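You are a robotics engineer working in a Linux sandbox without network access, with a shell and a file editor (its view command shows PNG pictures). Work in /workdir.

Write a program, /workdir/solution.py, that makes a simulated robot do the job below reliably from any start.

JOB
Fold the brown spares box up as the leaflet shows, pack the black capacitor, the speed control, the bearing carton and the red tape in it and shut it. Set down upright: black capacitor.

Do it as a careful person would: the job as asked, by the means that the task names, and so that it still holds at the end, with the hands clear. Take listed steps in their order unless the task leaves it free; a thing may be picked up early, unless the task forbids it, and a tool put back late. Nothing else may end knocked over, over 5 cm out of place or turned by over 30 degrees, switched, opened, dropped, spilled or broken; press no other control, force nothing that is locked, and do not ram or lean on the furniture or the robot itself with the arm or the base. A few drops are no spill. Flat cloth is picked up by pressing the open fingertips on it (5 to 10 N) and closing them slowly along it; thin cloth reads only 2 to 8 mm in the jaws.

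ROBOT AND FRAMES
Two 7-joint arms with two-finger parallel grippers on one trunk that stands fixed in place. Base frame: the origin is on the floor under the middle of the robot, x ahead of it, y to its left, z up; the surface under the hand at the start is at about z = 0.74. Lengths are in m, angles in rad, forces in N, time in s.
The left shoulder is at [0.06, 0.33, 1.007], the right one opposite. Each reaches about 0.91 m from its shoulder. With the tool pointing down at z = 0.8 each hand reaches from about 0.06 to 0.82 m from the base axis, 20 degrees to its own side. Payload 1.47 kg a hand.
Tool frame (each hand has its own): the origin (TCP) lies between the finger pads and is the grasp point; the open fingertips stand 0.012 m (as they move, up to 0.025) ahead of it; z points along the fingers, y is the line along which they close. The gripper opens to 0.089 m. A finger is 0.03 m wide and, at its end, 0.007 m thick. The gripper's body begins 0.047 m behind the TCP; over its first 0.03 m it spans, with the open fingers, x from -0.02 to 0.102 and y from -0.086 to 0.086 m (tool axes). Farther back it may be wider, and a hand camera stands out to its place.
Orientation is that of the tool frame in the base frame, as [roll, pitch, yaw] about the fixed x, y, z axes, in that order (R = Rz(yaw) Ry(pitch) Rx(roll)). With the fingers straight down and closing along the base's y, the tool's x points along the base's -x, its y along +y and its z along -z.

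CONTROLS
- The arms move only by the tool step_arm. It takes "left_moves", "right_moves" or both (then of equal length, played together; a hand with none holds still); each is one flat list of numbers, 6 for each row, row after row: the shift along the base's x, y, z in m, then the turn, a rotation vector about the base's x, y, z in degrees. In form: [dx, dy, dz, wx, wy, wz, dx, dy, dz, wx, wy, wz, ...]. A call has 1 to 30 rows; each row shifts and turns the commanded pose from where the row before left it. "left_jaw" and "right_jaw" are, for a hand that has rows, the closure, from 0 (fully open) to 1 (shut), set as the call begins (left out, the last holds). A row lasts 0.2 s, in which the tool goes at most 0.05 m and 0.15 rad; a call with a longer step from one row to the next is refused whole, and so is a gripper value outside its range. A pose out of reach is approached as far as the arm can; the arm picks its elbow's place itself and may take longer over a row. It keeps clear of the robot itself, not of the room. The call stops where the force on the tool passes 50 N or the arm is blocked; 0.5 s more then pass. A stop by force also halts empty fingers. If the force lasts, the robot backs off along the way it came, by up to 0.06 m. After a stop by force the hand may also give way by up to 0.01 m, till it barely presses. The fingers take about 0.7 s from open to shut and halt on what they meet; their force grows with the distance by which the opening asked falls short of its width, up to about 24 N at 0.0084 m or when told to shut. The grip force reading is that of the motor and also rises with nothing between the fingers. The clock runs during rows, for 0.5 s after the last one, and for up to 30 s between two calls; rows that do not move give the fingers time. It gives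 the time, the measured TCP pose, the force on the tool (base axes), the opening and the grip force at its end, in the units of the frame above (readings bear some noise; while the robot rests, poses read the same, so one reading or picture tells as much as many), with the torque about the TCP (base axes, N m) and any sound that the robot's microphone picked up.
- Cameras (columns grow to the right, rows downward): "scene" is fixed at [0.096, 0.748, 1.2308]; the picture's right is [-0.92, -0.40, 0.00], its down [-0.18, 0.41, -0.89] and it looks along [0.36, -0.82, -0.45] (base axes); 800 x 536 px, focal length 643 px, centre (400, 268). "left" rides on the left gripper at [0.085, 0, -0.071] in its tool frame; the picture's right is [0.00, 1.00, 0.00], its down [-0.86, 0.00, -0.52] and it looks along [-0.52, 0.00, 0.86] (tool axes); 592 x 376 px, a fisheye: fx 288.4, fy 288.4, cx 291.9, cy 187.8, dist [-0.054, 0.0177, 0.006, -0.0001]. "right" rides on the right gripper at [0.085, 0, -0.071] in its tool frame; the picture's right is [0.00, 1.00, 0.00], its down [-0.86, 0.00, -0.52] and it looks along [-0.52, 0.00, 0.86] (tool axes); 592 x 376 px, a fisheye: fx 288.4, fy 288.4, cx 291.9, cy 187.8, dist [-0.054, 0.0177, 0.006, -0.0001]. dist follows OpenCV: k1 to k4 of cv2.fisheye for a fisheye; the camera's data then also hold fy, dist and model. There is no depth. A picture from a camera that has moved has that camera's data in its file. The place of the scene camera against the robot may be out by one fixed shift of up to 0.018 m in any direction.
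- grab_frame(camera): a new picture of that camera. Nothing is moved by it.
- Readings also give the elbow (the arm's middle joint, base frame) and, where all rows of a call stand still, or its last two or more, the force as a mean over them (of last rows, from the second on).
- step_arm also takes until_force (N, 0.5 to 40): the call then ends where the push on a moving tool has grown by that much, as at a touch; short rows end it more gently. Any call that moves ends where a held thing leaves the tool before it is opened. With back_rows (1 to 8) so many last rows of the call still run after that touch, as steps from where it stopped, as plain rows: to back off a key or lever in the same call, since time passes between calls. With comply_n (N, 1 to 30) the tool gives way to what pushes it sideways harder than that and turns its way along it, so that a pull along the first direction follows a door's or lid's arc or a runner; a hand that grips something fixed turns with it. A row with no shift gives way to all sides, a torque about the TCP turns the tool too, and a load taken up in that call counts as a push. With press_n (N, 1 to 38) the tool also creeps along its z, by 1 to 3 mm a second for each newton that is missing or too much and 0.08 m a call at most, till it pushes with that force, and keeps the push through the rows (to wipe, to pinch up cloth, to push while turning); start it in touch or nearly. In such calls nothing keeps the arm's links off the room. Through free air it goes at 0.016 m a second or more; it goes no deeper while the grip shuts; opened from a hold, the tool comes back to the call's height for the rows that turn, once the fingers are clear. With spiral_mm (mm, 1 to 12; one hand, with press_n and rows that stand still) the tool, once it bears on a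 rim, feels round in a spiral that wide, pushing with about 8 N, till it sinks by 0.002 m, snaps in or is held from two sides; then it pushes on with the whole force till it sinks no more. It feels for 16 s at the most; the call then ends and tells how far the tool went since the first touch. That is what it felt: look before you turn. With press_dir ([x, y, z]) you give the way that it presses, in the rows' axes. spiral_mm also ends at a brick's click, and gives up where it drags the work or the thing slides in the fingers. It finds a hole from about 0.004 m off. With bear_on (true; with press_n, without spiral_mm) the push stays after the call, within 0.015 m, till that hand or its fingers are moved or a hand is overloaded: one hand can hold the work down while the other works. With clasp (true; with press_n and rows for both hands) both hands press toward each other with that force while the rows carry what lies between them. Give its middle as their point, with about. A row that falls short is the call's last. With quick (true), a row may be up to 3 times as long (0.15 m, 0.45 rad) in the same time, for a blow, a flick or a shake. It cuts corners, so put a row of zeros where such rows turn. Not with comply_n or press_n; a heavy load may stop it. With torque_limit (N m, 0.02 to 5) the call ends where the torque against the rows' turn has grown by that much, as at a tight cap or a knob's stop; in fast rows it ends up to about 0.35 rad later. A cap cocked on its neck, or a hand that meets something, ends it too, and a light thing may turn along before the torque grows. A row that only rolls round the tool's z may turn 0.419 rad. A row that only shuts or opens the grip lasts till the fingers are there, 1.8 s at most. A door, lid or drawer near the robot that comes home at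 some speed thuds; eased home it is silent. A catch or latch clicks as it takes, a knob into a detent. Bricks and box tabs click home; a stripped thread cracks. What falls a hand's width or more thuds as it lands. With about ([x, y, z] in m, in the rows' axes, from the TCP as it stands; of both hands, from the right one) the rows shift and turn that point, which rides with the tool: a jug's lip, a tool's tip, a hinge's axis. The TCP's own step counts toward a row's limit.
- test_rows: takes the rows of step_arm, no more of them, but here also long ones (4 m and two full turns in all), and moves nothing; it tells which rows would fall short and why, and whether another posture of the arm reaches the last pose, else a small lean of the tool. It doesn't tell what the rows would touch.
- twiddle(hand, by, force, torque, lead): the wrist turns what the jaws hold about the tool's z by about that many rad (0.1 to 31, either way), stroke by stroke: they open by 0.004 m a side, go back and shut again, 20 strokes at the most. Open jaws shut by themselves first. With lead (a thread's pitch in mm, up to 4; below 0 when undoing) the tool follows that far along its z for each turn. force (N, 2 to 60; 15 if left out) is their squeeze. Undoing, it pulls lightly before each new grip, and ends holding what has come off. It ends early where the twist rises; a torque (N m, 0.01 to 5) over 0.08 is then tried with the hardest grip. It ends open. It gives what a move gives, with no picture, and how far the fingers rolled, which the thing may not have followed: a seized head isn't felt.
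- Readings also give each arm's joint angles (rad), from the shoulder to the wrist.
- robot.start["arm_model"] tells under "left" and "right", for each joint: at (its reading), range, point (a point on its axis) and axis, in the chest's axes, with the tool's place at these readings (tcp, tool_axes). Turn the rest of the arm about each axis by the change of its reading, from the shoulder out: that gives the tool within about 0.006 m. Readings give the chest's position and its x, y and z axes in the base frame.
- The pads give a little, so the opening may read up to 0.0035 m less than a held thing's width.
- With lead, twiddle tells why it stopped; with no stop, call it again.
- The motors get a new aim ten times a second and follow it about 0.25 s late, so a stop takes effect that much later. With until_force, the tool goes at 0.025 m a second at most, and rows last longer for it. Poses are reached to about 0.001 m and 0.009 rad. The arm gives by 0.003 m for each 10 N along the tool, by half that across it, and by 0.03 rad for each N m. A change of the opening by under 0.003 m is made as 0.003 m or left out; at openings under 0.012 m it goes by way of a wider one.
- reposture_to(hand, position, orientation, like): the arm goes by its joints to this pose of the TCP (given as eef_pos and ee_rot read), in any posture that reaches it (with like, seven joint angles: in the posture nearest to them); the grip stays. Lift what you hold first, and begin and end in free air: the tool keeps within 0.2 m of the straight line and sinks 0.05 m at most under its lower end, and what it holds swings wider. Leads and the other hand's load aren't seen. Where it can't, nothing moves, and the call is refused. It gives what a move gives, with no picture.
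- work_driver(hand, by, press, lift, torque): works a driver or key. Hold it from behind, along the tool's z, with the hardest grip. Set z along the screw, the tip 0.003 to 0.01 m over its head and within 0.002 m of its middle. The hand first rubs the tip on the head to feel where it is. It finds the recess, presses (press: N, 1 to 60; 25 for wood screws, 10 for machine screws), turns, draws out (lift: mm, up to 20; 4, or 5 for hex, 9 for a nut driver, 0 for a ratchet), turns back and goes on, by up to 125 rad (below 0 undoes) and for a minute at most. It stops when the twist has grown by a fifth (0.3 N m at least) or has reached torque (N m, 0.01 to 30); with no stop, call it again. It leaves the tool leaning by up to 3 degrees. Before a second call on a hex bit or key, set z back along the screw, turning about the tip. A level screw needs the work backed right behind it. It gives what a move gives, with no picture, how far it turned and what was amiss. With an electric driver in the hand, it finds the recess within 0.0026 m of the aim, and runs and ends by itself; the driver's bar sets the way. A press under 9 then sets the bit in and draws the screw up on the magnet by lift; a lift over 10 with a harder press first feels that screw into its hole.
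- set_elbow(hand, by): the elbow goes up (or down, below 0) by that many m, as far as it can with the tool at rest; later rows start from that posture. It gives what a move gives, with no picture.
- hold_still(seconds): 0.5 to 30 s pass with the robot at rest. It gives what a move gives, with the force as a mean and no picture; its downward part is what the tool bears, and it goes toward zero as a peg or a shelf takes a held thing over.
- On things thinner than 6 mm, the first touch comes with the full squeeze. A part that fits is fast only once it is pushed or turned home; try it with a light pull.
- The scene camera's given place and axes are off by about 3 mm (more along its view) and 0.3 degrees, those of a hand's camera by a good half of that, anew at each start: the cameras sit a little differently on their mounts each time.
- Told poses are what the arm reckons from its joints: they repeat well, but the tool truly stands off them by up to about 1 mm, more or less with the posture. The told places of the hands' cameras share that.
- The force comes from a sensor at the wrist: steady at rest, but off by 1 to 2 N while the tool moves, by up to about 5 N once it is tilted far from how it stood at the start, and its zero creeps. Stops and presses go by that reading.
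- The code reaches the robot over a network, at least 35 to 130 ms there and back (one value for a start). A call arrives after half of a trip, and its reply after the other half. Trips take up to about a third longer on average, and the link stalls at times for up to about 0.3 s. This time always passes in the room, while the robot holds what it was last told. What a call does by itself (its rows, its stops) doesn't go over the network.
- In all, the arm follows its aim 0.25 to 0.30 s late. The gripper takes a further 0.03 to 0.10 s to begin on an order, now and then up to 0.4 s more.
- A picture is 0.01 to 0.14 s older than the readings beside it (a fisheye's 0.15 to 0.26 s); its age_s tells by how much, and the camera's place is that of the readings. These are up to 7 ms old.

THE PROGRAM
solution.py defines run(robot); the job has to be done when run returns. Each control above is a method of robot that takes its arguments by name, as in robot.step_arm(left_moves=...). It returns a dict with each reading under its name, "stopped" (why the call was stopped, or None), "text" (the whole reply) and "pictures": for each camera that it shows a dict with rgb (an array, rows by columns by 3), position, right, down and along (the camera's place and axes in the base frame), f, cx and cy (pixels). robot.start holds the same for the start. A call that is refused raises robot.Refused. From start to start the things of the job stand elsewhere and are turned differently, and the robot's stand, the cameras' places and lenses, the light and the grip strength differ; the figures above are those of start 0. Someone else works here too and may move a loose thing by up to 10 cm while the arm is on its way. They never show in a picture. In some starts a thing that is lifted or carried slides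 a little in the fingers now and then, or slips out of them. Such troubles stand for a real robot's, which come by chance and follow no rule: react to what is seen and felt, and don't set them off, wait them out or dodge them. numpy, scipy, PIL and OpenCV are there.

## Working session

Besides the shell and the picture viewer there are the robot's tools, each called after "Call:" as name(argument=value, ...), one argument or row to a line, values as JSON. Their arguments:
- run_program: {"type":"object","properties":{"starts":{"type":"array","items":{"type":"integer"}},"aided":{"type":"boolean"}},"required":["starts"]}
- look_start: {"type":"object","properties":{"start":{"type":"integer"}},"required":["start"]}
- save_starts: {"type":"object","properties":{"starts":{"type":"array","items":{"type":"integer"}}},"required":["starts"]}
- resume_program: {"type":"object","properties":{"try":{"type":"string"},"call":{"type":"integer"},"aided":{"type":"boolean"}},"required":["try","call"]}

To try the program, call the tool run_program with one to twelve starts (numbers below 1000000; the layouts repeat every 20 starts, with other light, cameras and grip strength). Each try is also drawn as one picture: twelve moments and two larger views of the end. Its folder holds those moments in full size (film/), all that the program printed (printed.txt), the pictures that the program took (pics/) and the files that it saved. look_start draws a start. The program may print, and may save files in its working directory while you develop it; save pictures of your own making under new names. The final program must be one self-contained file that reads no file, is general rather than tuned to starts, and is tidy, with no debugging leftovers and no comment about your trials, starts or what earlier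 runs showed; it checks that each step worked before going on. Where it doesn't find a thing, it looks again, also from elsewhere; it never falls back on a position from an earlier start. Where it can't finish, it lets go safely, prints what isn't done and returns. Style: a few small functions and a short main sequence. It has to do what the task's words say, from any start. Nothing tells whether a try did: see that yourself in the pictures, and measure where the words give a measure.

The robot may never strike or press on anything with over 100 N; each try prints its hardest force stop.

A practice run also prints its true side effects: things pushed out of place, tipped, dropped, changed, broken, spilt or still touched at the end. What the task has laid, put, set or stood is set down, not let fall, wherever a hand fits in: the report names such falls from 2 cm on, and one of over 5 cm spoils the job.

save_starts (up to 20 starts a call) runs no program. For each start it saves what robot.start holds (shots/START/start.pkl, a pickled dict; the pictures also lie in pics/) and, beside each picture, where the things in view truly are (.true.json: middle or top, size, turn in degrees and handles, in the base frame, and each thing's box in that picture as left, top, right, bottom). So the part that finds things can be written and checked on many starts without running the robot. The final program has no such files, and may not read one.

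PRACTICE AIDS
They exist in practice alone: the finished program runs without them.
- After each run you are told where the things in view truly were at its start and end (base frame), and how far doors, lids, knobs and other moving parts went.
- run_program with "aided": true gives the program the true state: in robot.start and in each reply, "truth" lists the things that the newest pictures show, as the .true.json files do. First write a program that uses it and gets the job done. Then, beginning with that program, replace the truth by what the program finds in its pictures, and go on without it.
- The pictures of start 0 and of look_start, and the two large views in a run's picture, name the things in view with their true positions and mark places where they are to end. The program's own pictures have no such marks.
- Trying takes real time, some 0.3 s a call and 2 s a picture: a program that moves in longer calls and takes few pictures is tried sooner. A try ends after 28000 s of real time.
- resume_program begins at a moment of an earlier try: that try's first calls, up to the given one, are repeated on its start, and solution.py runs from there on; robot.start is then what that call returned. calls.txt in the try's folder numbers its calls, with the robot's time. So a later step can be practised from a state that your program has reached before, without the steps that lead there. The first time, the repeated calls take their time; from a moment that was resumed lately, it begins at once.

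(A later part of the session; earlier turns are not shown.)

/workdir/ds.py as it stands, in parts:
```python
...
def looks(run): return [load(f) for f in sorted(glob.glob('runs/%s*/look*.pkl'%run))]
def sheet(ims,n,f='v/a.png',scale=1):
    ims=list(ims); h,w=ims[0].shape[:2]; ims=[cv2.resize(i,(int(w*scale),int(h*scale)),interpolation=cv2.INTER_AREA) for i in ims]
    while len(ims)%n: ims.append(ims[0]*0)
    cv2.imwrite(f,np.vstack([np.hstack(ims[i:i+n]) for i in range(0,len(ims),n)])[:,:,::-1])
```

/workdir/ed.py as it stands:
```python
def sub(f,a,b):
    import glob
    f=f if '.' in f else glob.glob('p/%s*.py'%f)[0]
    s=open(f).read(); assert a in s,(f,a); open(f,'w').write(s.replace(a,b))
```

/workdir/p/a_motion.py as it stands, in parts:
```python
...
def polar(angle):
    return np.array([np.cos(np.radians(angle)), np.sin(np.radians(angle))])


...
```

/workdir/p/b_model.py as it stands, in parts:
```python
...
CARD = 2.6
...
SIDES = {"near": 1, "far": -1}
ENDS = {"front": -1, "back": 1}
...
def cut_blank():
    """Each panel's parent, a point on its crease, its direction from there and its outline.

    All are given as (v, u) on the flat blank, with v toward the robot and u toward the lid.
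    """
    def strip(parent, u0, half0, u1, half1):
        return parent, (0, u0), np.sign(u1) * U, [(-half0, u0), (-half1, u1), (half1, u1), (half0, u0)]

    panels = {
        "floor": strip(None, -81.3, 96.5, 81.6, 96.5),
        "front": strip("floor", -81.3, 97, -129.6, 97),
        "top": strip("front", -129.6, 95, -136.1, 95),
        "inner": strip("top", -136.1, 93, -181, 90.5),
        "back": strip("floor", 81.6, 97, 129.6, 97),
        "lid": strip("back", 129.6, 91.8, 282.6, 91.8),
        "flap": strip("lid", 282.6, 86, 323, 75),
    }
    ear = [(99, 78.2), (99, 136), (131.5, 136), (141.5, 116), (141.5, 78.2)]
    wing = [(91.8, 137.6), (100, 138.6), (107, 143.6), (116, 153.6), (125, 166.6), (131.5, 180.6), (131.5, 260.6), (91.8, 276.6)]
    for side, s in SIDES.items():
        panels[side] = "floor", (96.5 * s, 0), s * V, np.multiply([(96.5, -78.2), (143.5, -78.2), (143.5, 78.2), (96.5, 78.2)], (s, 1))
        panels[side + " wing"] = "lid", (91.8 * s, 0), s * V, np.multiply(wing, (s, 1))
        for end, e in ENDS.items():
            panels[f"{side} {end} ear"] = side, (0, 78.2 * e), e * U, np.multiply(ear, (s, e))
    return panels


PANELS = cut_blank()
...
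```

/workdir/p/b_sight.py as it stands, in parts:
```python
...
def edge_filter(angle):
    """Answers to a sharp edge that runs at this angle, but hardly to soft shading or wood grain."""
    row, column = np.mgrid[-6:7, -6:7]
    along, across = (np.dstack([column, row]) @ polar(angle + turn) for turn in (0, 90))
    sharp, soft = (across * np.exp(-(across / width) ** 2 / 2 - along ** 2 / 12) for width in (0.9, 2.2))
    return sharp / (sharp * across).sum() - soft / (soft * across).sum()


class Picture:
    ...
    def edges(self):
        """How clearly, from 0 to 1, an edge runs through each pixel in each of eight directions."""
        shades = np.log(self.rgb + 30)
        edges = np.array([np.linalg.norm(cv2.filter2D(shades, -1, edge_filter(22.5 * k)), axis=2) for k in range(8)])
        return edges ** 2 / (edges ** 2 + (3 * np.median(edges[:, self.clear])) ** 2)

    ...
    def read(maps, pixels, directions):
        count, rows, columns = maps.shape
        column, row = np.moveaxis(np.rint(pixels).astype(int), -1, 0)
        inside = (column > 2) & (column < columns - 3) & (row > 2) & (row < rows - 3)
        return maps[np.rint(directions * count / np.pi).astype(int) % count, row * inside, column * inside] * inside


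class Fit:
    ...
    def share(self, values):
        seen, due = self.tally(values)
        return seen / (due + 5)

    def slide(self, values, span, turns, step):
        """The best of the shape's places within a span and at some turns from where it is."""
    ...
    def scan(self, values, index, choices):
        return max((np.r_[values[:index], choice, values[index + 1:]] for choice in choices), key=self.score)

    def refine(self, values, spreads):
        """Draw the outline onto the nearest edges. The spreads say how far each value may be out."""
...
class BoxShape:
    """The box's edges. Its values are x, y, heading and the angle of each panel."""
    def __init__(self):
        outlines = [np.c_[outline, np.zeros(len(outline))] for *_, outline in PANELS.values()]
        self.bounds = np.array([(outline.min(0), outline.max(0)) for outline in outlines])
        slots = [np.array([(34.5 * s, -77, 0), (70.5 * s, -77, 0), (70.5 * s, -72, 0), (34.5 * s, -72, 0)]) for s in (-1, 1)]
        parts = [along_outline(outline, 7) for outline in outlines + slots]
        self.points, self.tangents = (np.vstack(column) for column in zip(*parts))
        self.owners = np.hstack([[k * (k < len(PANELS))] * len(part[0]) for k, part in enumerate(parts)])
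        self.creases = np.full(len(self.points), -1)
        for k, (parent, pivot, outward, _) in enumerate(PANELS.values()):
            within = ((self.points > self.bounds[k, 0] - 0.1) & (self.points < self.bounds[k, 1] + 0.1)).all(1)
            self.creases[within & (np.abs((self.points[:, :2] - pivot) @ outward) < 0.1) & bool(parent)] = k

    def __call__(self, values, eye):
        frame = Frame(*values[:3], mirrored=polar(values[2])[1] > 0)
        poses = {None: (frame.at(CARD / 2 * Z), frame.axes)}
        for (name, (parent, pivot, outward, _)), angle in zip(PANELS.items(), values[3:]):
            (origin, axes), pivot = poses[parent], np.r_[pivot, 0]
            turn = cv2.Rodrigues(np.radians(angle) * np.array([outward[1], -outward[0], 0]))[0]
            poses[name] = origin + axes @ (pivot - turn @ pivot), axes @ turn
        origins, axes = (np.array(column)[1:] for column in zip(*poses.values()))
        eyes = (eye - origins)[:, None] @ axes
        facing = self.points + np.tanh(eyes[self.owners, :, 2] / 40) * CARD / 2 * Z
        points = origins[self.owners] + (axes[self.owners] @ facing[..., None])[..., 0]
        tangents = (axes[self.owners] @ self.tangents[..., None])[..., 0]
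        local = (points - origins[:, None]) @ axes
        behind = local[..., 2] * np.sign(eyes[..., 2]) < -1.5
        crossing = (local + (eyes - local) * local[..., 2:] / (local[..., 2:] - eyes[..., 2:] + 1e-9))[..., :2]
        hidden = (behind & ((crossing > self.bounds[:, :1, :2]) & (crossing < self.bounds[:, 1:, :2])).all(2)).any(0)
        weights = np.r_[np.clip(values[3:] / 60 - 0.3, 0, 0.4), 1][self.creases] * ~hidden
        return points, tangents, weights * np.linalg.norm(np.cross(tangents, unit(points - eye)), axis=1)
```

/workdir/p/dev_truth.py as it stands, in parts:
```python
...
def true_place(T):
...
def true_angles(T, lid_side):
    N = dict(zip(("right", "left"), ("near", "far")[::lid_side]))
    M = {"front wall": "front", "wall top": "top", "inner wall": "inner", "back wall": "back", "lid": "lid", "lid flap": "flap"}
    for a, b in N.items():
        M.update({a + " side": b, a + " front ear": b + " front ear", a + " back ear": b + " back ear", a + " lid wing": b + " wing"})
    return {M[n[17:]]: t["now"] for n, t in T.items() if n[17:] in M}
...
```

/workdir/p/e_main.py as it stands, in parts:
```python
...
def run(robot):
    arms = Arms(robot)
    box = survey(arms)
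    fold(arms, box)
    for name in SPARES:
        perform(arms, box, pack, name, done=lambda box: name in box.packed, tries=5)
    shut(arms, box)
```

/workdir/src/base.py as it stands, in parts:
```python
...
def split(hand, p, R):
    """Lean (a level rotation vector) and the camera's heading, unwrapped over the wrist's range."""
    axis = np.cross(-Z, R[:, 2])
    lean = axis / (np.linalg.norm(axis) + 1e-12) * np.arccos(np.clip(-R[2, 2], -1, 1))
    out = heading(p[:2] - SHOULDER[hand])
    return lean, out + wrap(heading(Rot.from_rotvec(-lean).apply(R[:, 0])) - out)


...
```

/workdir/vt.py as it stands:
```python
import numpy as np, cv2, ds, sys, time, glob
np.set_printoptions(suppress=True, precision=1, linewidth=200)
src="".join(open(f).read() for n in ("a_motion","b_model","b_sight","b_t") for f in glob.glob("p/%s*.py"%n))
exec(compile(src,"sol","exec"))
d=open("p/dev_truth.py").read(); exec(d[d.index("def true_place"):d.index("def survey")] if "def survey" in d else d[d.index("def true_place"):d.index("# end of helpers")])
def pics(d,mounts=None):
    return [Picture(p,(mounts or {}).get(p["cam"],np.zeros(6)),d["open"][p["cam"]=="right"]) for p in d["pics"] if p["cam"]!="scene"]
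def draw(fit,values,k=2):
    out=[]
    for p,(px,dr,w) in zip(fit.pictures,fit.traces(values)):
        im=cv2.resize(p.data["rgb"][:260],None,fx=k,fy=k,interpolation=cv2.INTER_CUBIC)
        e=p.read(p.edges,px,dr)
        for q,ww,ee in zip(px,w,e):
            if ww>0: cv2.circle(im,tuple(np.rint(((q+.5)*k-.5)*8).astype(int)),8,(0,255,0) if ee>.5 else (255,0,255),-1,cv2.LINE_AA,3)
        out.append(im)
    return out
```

View /workdir/v/a.png

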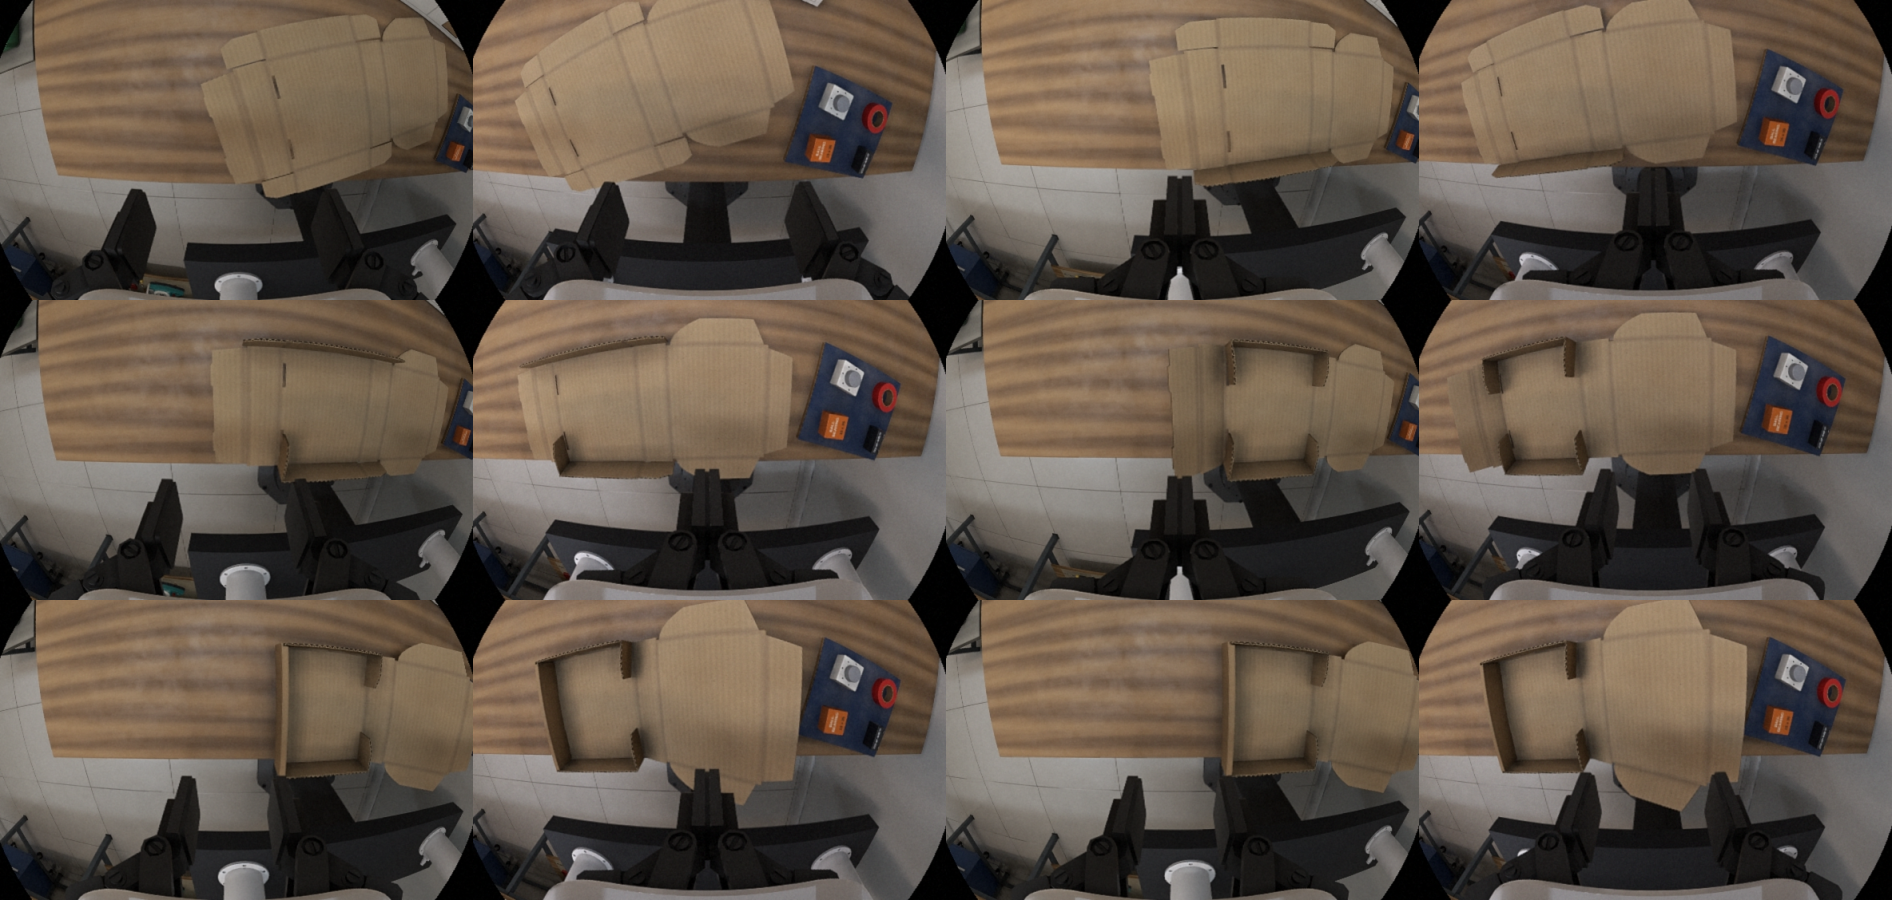

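```bash
cd /workdir && cat > p/b_track.py <<'EOF'


# ---------------------------------------------------------------- finding things

def fit_box(pictures, box, expect):
    """The box's values as the pictures show them, be its creases as they were or as they are expected to be."""
    fit, names = Fit(BoxShape(), pictures), list(PANELS)
    spreads = np.r_[4, 4, 2, 0, [8 if name in expect else 2 + 2 * (box.angles[name] > 5) for name in names[1:]]]
    hoped = box.angles | {name: np.mean(span) for name, span in expect.items()}
    found = []
    for angles in (box.angles, hoped)[not expect:]:
        values = fit.slide(np.r_[box.place, list(angles.values())], 36, range(-12, 13, 2), 4)
        values = fit.refine(values, spreads)
        for name in expect:
            values = fit.scan(values, 3 + names.index(name), np.arange(0, 130, 1.5))
        found.append(fit.refine(values, spreads))
    return fit, max(found, key=fit.score)
EOF
cat > vtrack.py <<'EOF'
exec(open("vt.py").read())
from types import SimpleNamespace as NS
EXP={"crease_far_side":[{"far":(10,24)}],"fold_near_side":[{"near":(75,100)}],"fold_far_side":[{"far":(75,100)}],
 "fold_ear":[{f"{s} {e} ear":(78,110)} for e in ENDS for s in SIDES],"crease_front":[{"front":(25,55)}],
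 "roll_front":[{"front":(84,94),"top":(75,95),"inner":(88,102)}],"raise_back":[{"back":(25,40)},{"back":(7,15)}],
 "fold_wing":[{s+" wing":(25,50)} for s in SIDES],"fold_flap":[{"back":(0,10),"flap":(85,110)}],"crease_lid":[{"back":(35,60),"lid":(15,35)}],
 "tuck_wings":[{"back":(80,90),"lid":(55,75),"near wing":(80,95),"far wing":(80,95)}],"press_lid_shut":[{"back":(86,94),"lid":(86,96)}]}
def ab(k): return "".join(w[0] for w in k.split()) if " " in k else k
def track(run,show=()):
    box=None; cnt={}; ims=[]
    for k,d in enumerate(ds.looks(run)):
        if len(d["pics"])!=2 or "brown spares box" not in d["truth"]: continue
        tp=true_place(d["truth"]); ls=1 if polar(tp[2])[1]<0 else -1; ta=true_angles(d["truth"],ls)
        if box is None: box=NS(place=tp+(5,-4,1),angles=dict.fromkeys(PANELS,0.0)|({"near":88,"far":88} if ta.get("near front ear",0)>50 else {})|ta)
        tag=d["tag"]; e=EXP.get(tag,[{}]); exp=e[min(cnt.get(tag,0),len(e)-1)]; cnt[tag]=cnt.get(tag,0)+1
        if tag.startswith(("move","push")): box.place=tp+(12,-9,5)
        t=time.time(); fit,v=fit_box(pics(d),box,exp)
        box.place=v[:3]; box.angles=dict(zip(PANELS,v[3:]))
        print(k,tag[-12:],v[:3]-tp,"%.2f"%fit.share(v),"%.0fs"%(time.time()-t),*["%s%.0f/%.0f"%(ab(n),box.angles[n],ta.get(n,-1)) for n in PANELS if n in exp or n in ta and abs(ta[n]-box.angles[n])>4])
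        if k in show: ims+=draw(fit,v)
    if ims: ds.sheet(ims,2,scale=.8)
if __name__=="__main__": track(sys.argv[1],[int(a) for a in sys.argv[2:]])
EOF
export OMP_NUM_THREADS=1 OPENBLAS_NUM_THREADS=1; (python3 vtrack.py 052_start12 > /tmp/a.txt 2>&1 & python3 vtrack.py 051_start4 > /tmp/b.txt 2>&1; wait); cat /tmp/a.txt /tmp/b.txt
```

```text
1 first [-1.1  0.5  0.4] 0.87 3s
2 push_to_edge [-0.7  1.2  0.3] 0.88 2s
3 ase_far_side [-0.7  0.6  0.2] 0.83 3s far20/-1
4 ld_near_side [-0.3  0.2  0.1] 0.87 4s near77/-1
5 o_work_place [-0.3 -0.2  0.2] 0.88 2s
6 old_far_side [-1.2  0.1  0.4] 0.84 4s far82/-1
7 fold_ear [-1.1  0.3  0.3] 0.84 4s nfe97/94
8 fold_ear [-1.2 -0.1  0.1] 0.84 3s ffe97/94
9 fold_ear [-1.2 -0.3  0.4] 0.86 4s nbe93/95
10 fold_ear [-0.9 -0.3  0.3] 0.83 3s fbe94/96
11 crease_front [-0.9 -1.   0.5] 0.81 3s front38/39
12 roll_front [-0.4 -0.7  0.1] 0.84 5s front91/89 top104/84 inner72/95 nfe98/90
13 raise_back [-0.  -0.4  0.3] 0.82 4s top103/84 inner74/95 back32/31 nfe98/90
14 fold_wing [-0.5 -0.8 -0. ] 0.82 3s top101/85 inner76/94 nw36/35 nfe98/90
15 fold_wing [-1.  -0.6  0.4] 0.82 3s top100/85 inner77/94 nfe97/90 fw39/36
16 fold_flap [ 0.2 -0.4  0.4] 0.83 4s top98/86 inner79/94 back5/-1 flap100/99 nw31/35 nfe98/90
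17 raise_back [-0.4  0.1 -0.1] 0.82 4s top97/86 inner79/93 back12/-1 nw30/35 nfe99/90
20 pack [0.3 0.7 0.2] 0.83 2s top97/86 inner78/93 nw28/35
23 pack [0.5 0.8 0.3] 0.80 2s top95/86 inner82/93 nw26/35
26 pack [0.3 0.6 0.2] 0.83 2s top93/86 inner82/93 nw25/35
29 pack [-0.1  0.8  0.2] 0.83 2s top93/86 inner82/93 nw25/35
30 crease_lid [ 0.3 -0.4  0.2] 0.81 4s top93/86 inner83/93 back55/47 lid14/25 nw26/35
31 ve_to_middle [-0.9  0.2  0. ] 0.80 2s top93/86 inner83/93 back50/46 lid19/25 flap104/99 nw26/35 ffe85/90
32 tuck_wings [ 1.3 -4.6 -0.3] 0.78 6s top97/86 inner84/93 back88/84 lid61/70 flap85/99 nw74/87 fw95/87 fbe93/89
33 ess_lid_shut [-0.4 -3.8  0. ] 0.86 4s top99/86 inner83/93 back94/90 lid87/92 flap85/99
1 first [-1.2 -1.8 -0.2] 0.82 2s
2 fold_ear [-1.  -2.4 -0.1] 0.80 3s nfe97/93 ffe0/95
3 fold_ear [-1.2 -1.7  0.1] 0.77 3s nbe-3/94 ffe0/95
4 fold_ear [-0.2 -2.4 -0.1] 0.77 4s nbe93/94 ffe1/95 fbe-2/94
5 crease_front [-1.2 -1.4 -0.1] 0.80 4s front41/39 ffe-1/95 fbe-1/94
6 roll_front [-0.1 -0.9  0.3] 0.79 5s front88/90 top104/81 inner80/98 ffe-0/90 fbe0/94
7 ve_to_middle [-1.2 -1.  -0.2] 0.78 2s top102/82 inner79/97 near84/89 ffe2/90 fbe-1/94
8 raise_back [-1.2 -0.4 -0.3] 0.79 4s top104/82 inner76/97 back34/32 fbe-0/94
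9 fold_wing [-0.7 -0.2 -0.2] 0.75 6s top107/82 inner74/97 nw103/36 fbe1/94
10 fold_wing [-1.3  0.2 -0.2] 0.79 4s top110/82 inner71/97 nw103/36 fw30/36 fbe2/94
11 fold_flap [-1.5  0.3 -0.1] 0.77 6s top113/82 inner68/97 back6/5 flap101/99 fbe-1/94
12 raise_back [-1.3  1.  -0.2] 0.79 4s front85/89 top116/83 inner65/96 back13/11 flap103/99 nfe85/90 fbe-1/94
15 pack [-1.6  1.  -0.2] 0.80 2s front85/89 top120/83 inner62/96 flap103/99 nfe85/90 fbe-1/94
18 pack [-1.5  0.9 -0.2] 0.80 2s front85/89 top123/83 inner59/96 flap103/99 nfe85/90 fbe-1/94
21 pack [-1.4  1.  -0.2] 0.78 2s top126/83 inner56/96 flap103/99 fbe-1/94
24 pack [-1.4  0.7 -0.3] 0.79 2s top128/83 inner54/96 flap103/99 nfe85/90 fbe-1/94
25 crease_lid [-1.  -0.4 -0.3] 0.79 5s top130/83 inner50/96 back46/46 lid25/25 nw111/35 fbe-1/94
26 tuck_wings [-0.6 -0.7 -0.2] 0.76 6s top133/83 inner50/96 back84/84 lid58/59 nw51/86 fw89/87 fbe-1/94
27 ess_lid_shut [-1.  -1.2  0.2] 0.77 4s top135/83 inner48/96 back90/91 lid90/92 fbe-1/94
```

```bash
cd /workdir && python3 - <<'EOF'
exec(open("vt.py").read())
L=ds.looks("051_start4")
ims=[]
ang=dict.fromkeys(PANELS,0.0)|{"near":88,"far":88}
for k,d in enumerate(L):
    if "brown spares box" not in d["truth"]: continue
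    ang.update(true_angles(d["truth"],-1))
    if k in (9,):
        fit=Fit(BoxShape(),pics(d)); v=np.r_[true_place(d["truth"]),list(ang.values())]
        ims+=draw(fit,v)
        ims+=[cv2.resize((np.dstack([p.edges.max(0)]*3)[:260]*255).astype(np.uint8),None,fx=2,fy=2) for p in fit.pictures]
ds.sheet(ims,2,scale=.8)
EOF
```

```text
(no output)
```

View /workdir/v/a.png

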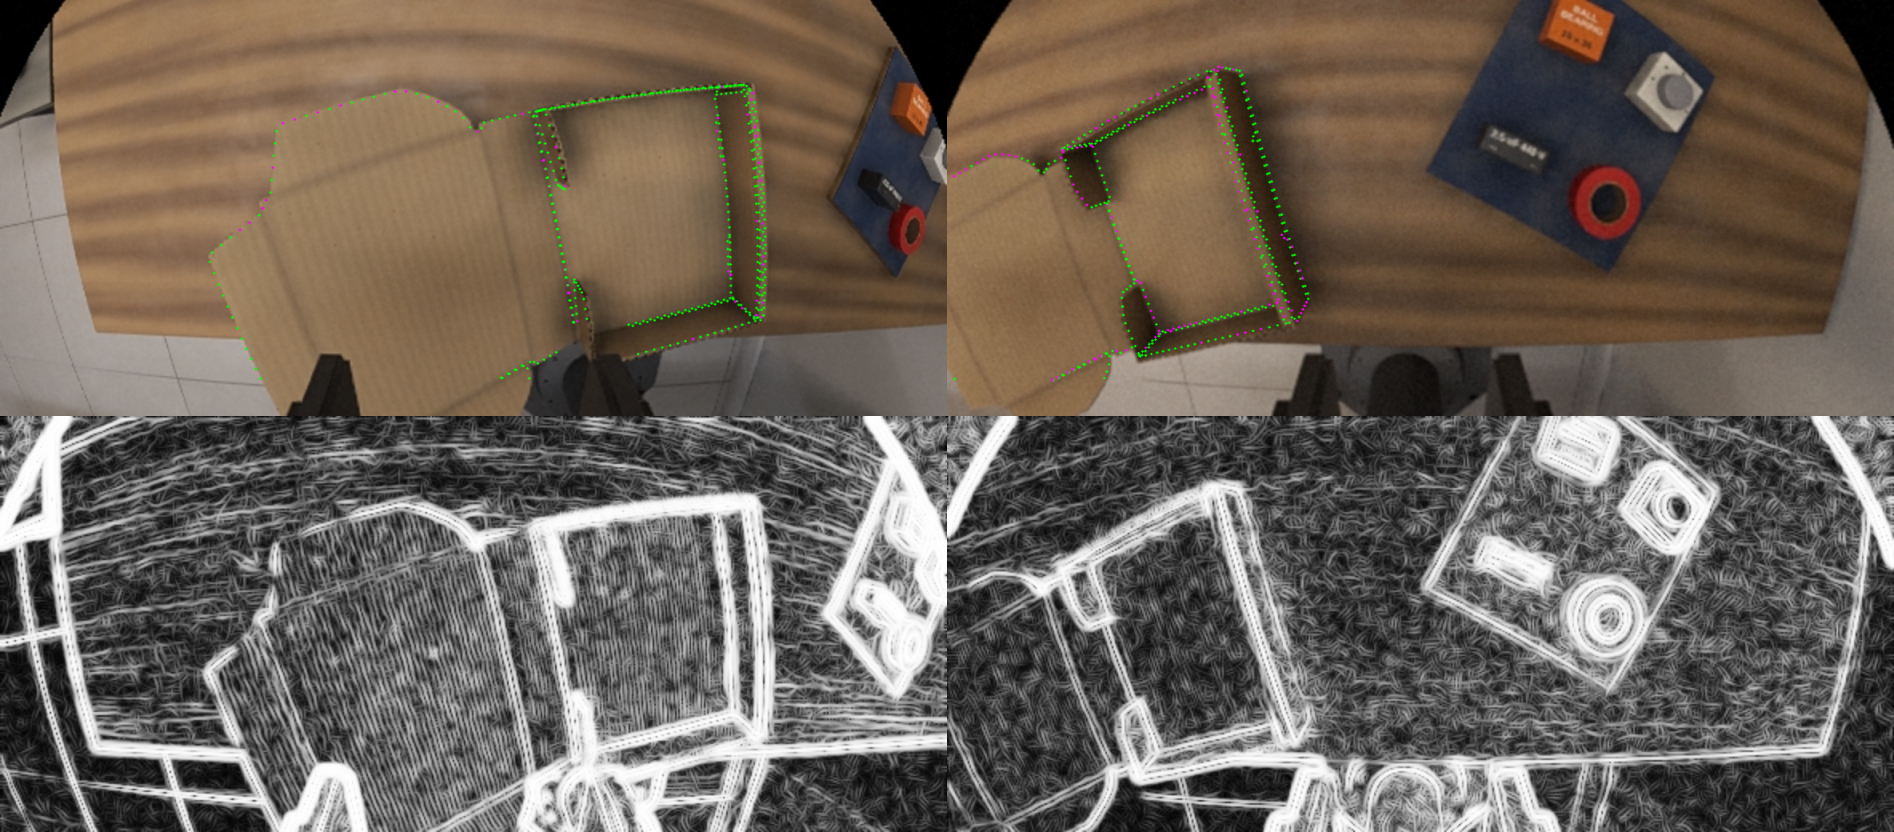

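```bash
cd /workdir && python3 - <<'EOF'
from ed import sub
sub('b_sight','''def edge_filter(angle):
    """Answers to a sharp edge that runs at this angle, but hardly to soft shading or wood grain."""
    row, column = np.mgrid[-6:7, -6:7]
    along, across = (np.dstack([column, row]) @ polar(angle + turn) for turn in (0, 90))
    sharp, soft = (across * np.exp(-(across / width) ** 2 / 2 - along ** 2 / 12) for width in (0.9, 2.2))
    return sharp / (sharp * across).sum() - soft / (soft * across).sum()
''','''def steepness(shades, angle, width):
    """How fast the shades change across a line at this angle, judged over so many pixels."""
    along, across = (np.mgrid[-7:8, -7:8].T @ polar(angle + turn) for turn in (0, 90))
    kernel = across * np.exp(-(across / width) ** 2 / 2 - along ** 2 / 14)
    return np.linalg.norm(cv2.filter2D(shades, -1, kernel / (kernel * across).sum()), axis=2)
''')
sub('b_sight','''        fingers = (below > 50) | ((below > 16) & (np.abs(aside - 1.2 * gap - 8) < 22))
''','''        fingers = below > np.interp(np.abs(aside - 1.3 * gap), [22, 42, 70, 130, 200], [15, 50, 90, 120, 140])
''')
sub('b_sight','''        """How clearly, from 0 to 1, an edge runs through each pixel in each of eight directions."""
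        shades = np.log(self.rgb + 30)
        edges = np.array([np.linalg.norm(cv2.filter2D(shades, -1, edge_filter(22.5 * k)), axis=2) for k in range(8)])
        return edges ** 2 / (edges ** 2 + (3 * np.median(edges[:, self.clear])) ** 2)
''','''        """How clearly, from 0 to 1, a sharp edge runs through each pixel in each of eight directions."""
        shades = np.log(self.rgb + 30)
        edges = np.array([steepness(shades, 22.5 * k, 1) - steepness(shades, 22.5 * k, 2.6) for k in range(8)])
        return np.maximum(edges, 0) ** 2 / (edges ** 2 + (4 * np.median(np.abs(edges[:, self.clear]))) ** 2)
''')
EOF
cat > vshow.py <<'EOF'
exec(open("vt.py").read())
L=ds.looks(sys.argv[1]); ks=[int(a) for a in sys.argv[2:]]
ims=[]
ang=dict.fromkeys(PANELS,0.0)
for k,d in enumerate(L):
    if "brown spares box" not in d["truth"]: continue
    tp=true_place(d["truth"])
    ang.update({"crease_far_side":{"far":16},"fold_near_side":{"near":85},"fold_far_side":{"far":85},"fold_ear":{"near":86,"far":86}}.get(d["tag"],{}))
    ang.update(true_angles(d["truth"],1 if polar(tp[2])[1]<0 else -1))
    if k in ks:
        fit=Fit(BoxShape(),pics(d)); v=np.r_[tp,list(ang.values())]
        ims+=draw(fit,v)
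        ims+=[cv2.resize((np.dstack([p.edges.max(0)*p.clear]*3)[:260]*255).astype(np.uint8),None,fx=2,fy=2) for p in fit.pictures]
ds.sheet(ims,2,scale=.8)
EOF
python3 vshow.py 052_start12 4; grep -o "[LR]S[0-9]*" runs/052_start12/trace.txt | tr '\n' ' '
```

```text
RS0 LS0 LS44 RS6 LS7 RS1 LS16 RS136 RS81 RS90 RS82 LS137 LS82 RS79 RS88 RS92 RS82 LS79 LS89 LS83 RS79 RS89 RS82 RS84 LS80 RS85 LS88 LS89 LS83 RS82 RS90 RS80 RS90 RS82 LS82 LS80 LS90 RS90 RS88 LS92 RS92 LS90 RS90 LS88 RS88 
```

View /workdir/v/a.png

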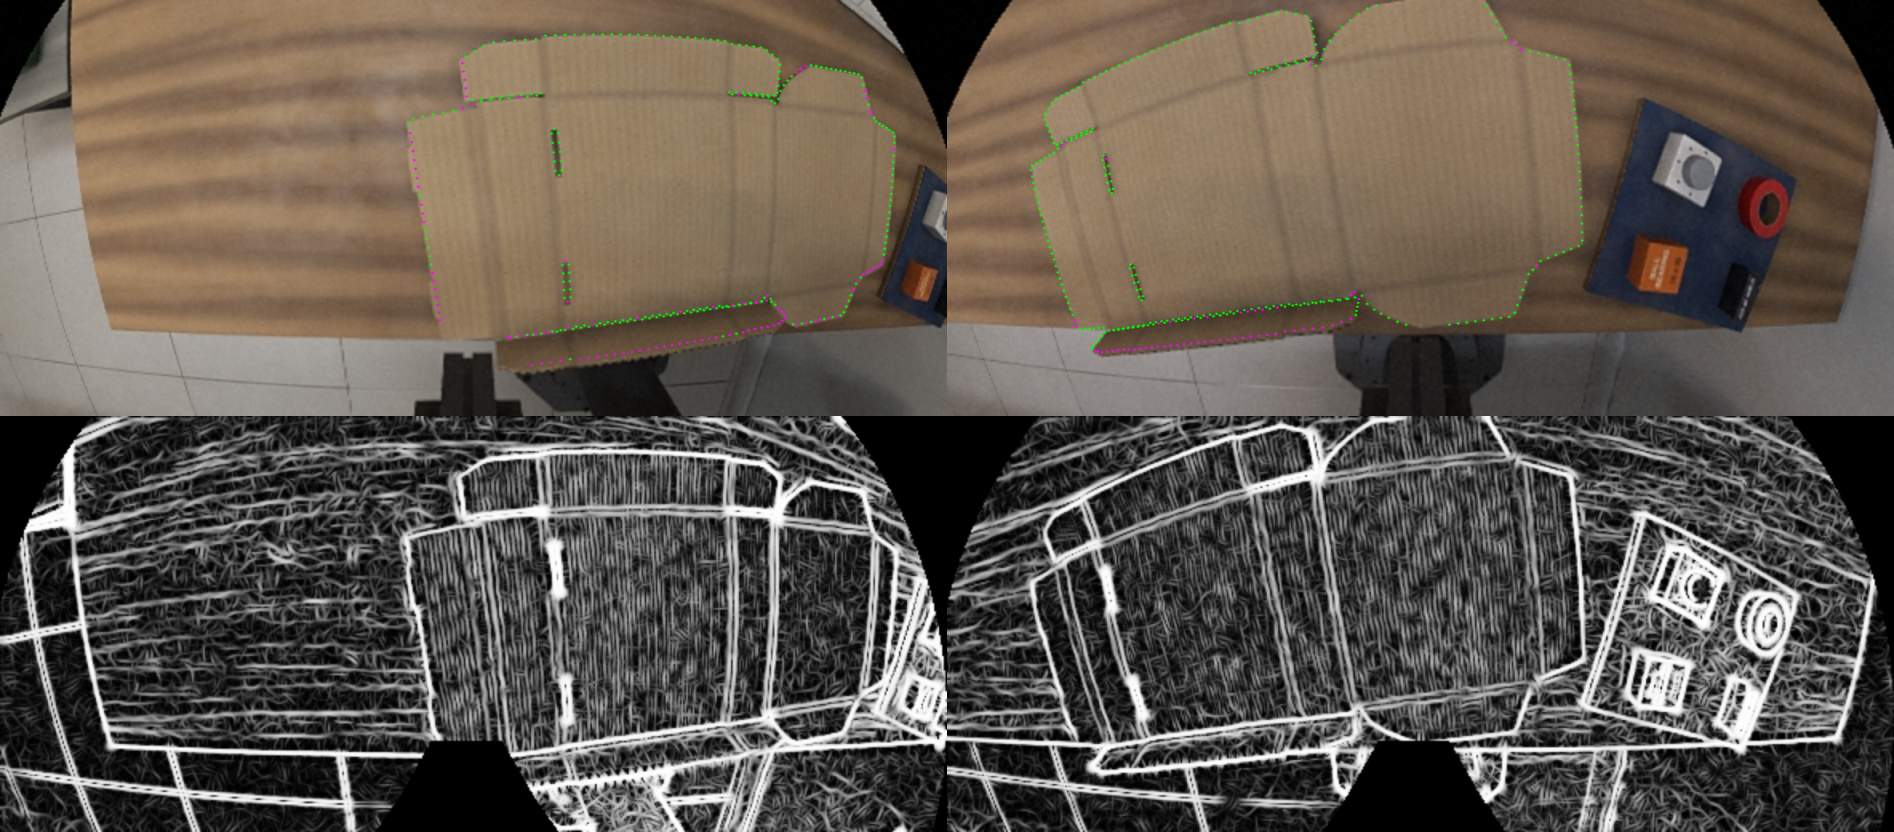

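```bash
cd /workdir && python3 - <<'EOF'
from ed import sub
sub('b_model','-181, 90.5','-182, 90.5')
sub('b_sight','''        self.creases = np.full(len(self.points), -1)
''','''        normals = np.cross(self.tangents, Z)
        self.normals = normals * np.sign(np.vecdot(normals, self.points - self.bounds.mean(1)[self.owners]))[:, None]
        self.creases = np.full(len(self.points), -1)
''')
sub('b_sight','''        facing = self.points + np.tanh(eyes[self.owners, :, 2] / 40) * CARD / 2 * Z
        points = origins[self.owners] + (axes[self.owners] @ facing[..., None])[..., 0]
''','''        sights = eyes[self.owners, 0] - self.points
        rim_seen = np.where(self.creases < 0, np.tanh(np.vecdot(sights, self.normals) / 40), -1)
        outermost = self.points - np.outer(np.tanh(sights[:, 2] / 40) * rim_seen, CARD / 2 * Z)
        points = origins[self.owners] + (axes[self.owners] @ outermost[..., None])[..., 0]
''')
sub('b_sight','(4 * np.median','(NOISE * np.median')
sub('vt.py','exec(compile','import os; NOISE=float(os.environ.get("NOISE",5))\nexec(compile')
sub('vtrack.py','box.angles=dict(zip(PANELS,v[3:]))','got=dict(zip(PANELS,v[3:])); box.angles.update({n:got[n] for n in exp})')
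sub('vtrack.py','cnt={};','cnt={"fold_ear":1} if run.startswith("051") else {};')
sub('vtrack.py','n in ta and abs(ta[n]-box.angles[n])>4]','n in ta and abs(ta[n]-box.angles[n])>25]')
EOF
python3 -c "import numpy; print(numpy.__version__)"
cat > vall.sh <<'EOF'
cd /workdir; export OMP_NUM_THREADS=1 OPENBLAS_NUM_THREADS=1
(for r in $1; do python3 vtrack.py $r; done > /tmp/a.txt 2>&1 & for r in $2; do python3 vtrack.py $r; done > /tmp/b.txt 2>&1; wait); cat /tmp/a.txt /tmp/b.txt
EOF
sh vall.sh 052_start12 051_start4 | grep -v " pack"
```

```text
2.3.5
1 first [-1.1  0.3  0.4] 0.83 2s
2 push_to_edge [-0.8  0.9  0.3] 0.83 2s
3 ase_far_side [-1.   0.3  0.3] 0.78 4s far19/-1
4 ld_near_side [-0.3 -0.   0.1] 0.83 4s near81/-1
5 o_work_place [-0.4 -0.4  0.3] 0.85 2s
6 old_far_side [-1.4 -0.4  0.4] 0.78 4s far94/-1
7 fold_ear [-1.3 -0.3  0.4] 0.78 4s nfe95/94
8 fold_ear [-1.4 -0.4  0.1] 0.75 4s ffe95/94
9 fold_ear [-1.3 -0.5  0.4] 0.75 3s nbe93/95
10 fold_ear [-0.9 -0.7  0.3] 0.70 3s fbe-0/96
11 crease_front [-0.9 -1.2  0.5] 0.65 3s front39/39 fbe-0/96
12 roll_front [ 0.1 -0.7  0. ] 0.73 5s front91/89 top90/84 inner86/95 fbe-0/96
13 raise_back [ 0.2 -0.2  0.2] 0.72 3s back32/31
14 fold_wing [-0.2 -0.9 -0.1] 0.70 3s nw22/35
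15 fold_wing [-0.7 -0.4  0.3] 0.71 3s fw44/36
16 fold_flap [ 0.6 -0.7  0.3] 0.68 4s back5/-1 flap100/99
17 raise_back [-0.2 -0.3 -0.2] 0.73 4s back11/-1
30 crease_lid [-0.1 -0.1 -0. ] 0.67 4s back53/47 lid17/25
31 ve_to_middle [-0.7  0.   0. ] 0.63 2s
32 tuck_wings [ 0.6 -4.7 -0.1] 0.66 5s back89/84 lid65/70 nw73/87 fw84/87 fbe-0/89
33 ess_lid_shut [-0.3 -3.7 -0.1] 0.68 4s back94/90 lid87/92 fbe-0/90
1 first [-1.1 -1.1 -0.2] 0.75 2s
2 fold_ear [-1.  -1.6 -0.1] 0.73 4s ffe0/95
3 fold_ear [-1.2 -0.9  0. ] 0.67 4s nbe93/94 ffe0/95
4 fold_ear [-0.3 -1.8 -0.2] 0.68 4s ffe0/95 fbe81/94
5 crease_front [-1.  -1.3 -0.1] 0.70 4s front42/39 ffe0/95
6 roll_front [-0.  -1.4  0.3] 0.73 5s front91/90 top77/81 inner100/98 ffe0/90
7 ve_to_middle [-1.1 -1.4 -0.2] 0.70 2s ffe0/90
8 raise_back [-1.4 -0.8 -0.4] 0.65 3s back34/32
9 fold_wing [-1.  -0.9 -0.2] 0.61 3s nw28/36
10 fold_wing [-1.4 -0.1 -0.2] 0.64 3s fw34/36
11 fold_flap [-1.7 -0.9  0.1] 0.68 4s back6/5 flap103/99
12 raise_back [-1.5  0.4 -0.1] 0.67 3s back13/11
25 crease_lid [-1.5 -0.7 -0.2] 0.63 4s back47/46 lid24/25
26 tuck_wings [-0.8 -0.7 -0.3] 0.66 5s back84/84 lid58/59 nw53/86 fw90/87
27 ess_lid_shut [-1.3 -0.4  0.1] 0.68 4s back91/91 lid88/92
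```

```bash
cd /workdir && python3 vshow.py 052_start12 10
```

```text
(no output)
```

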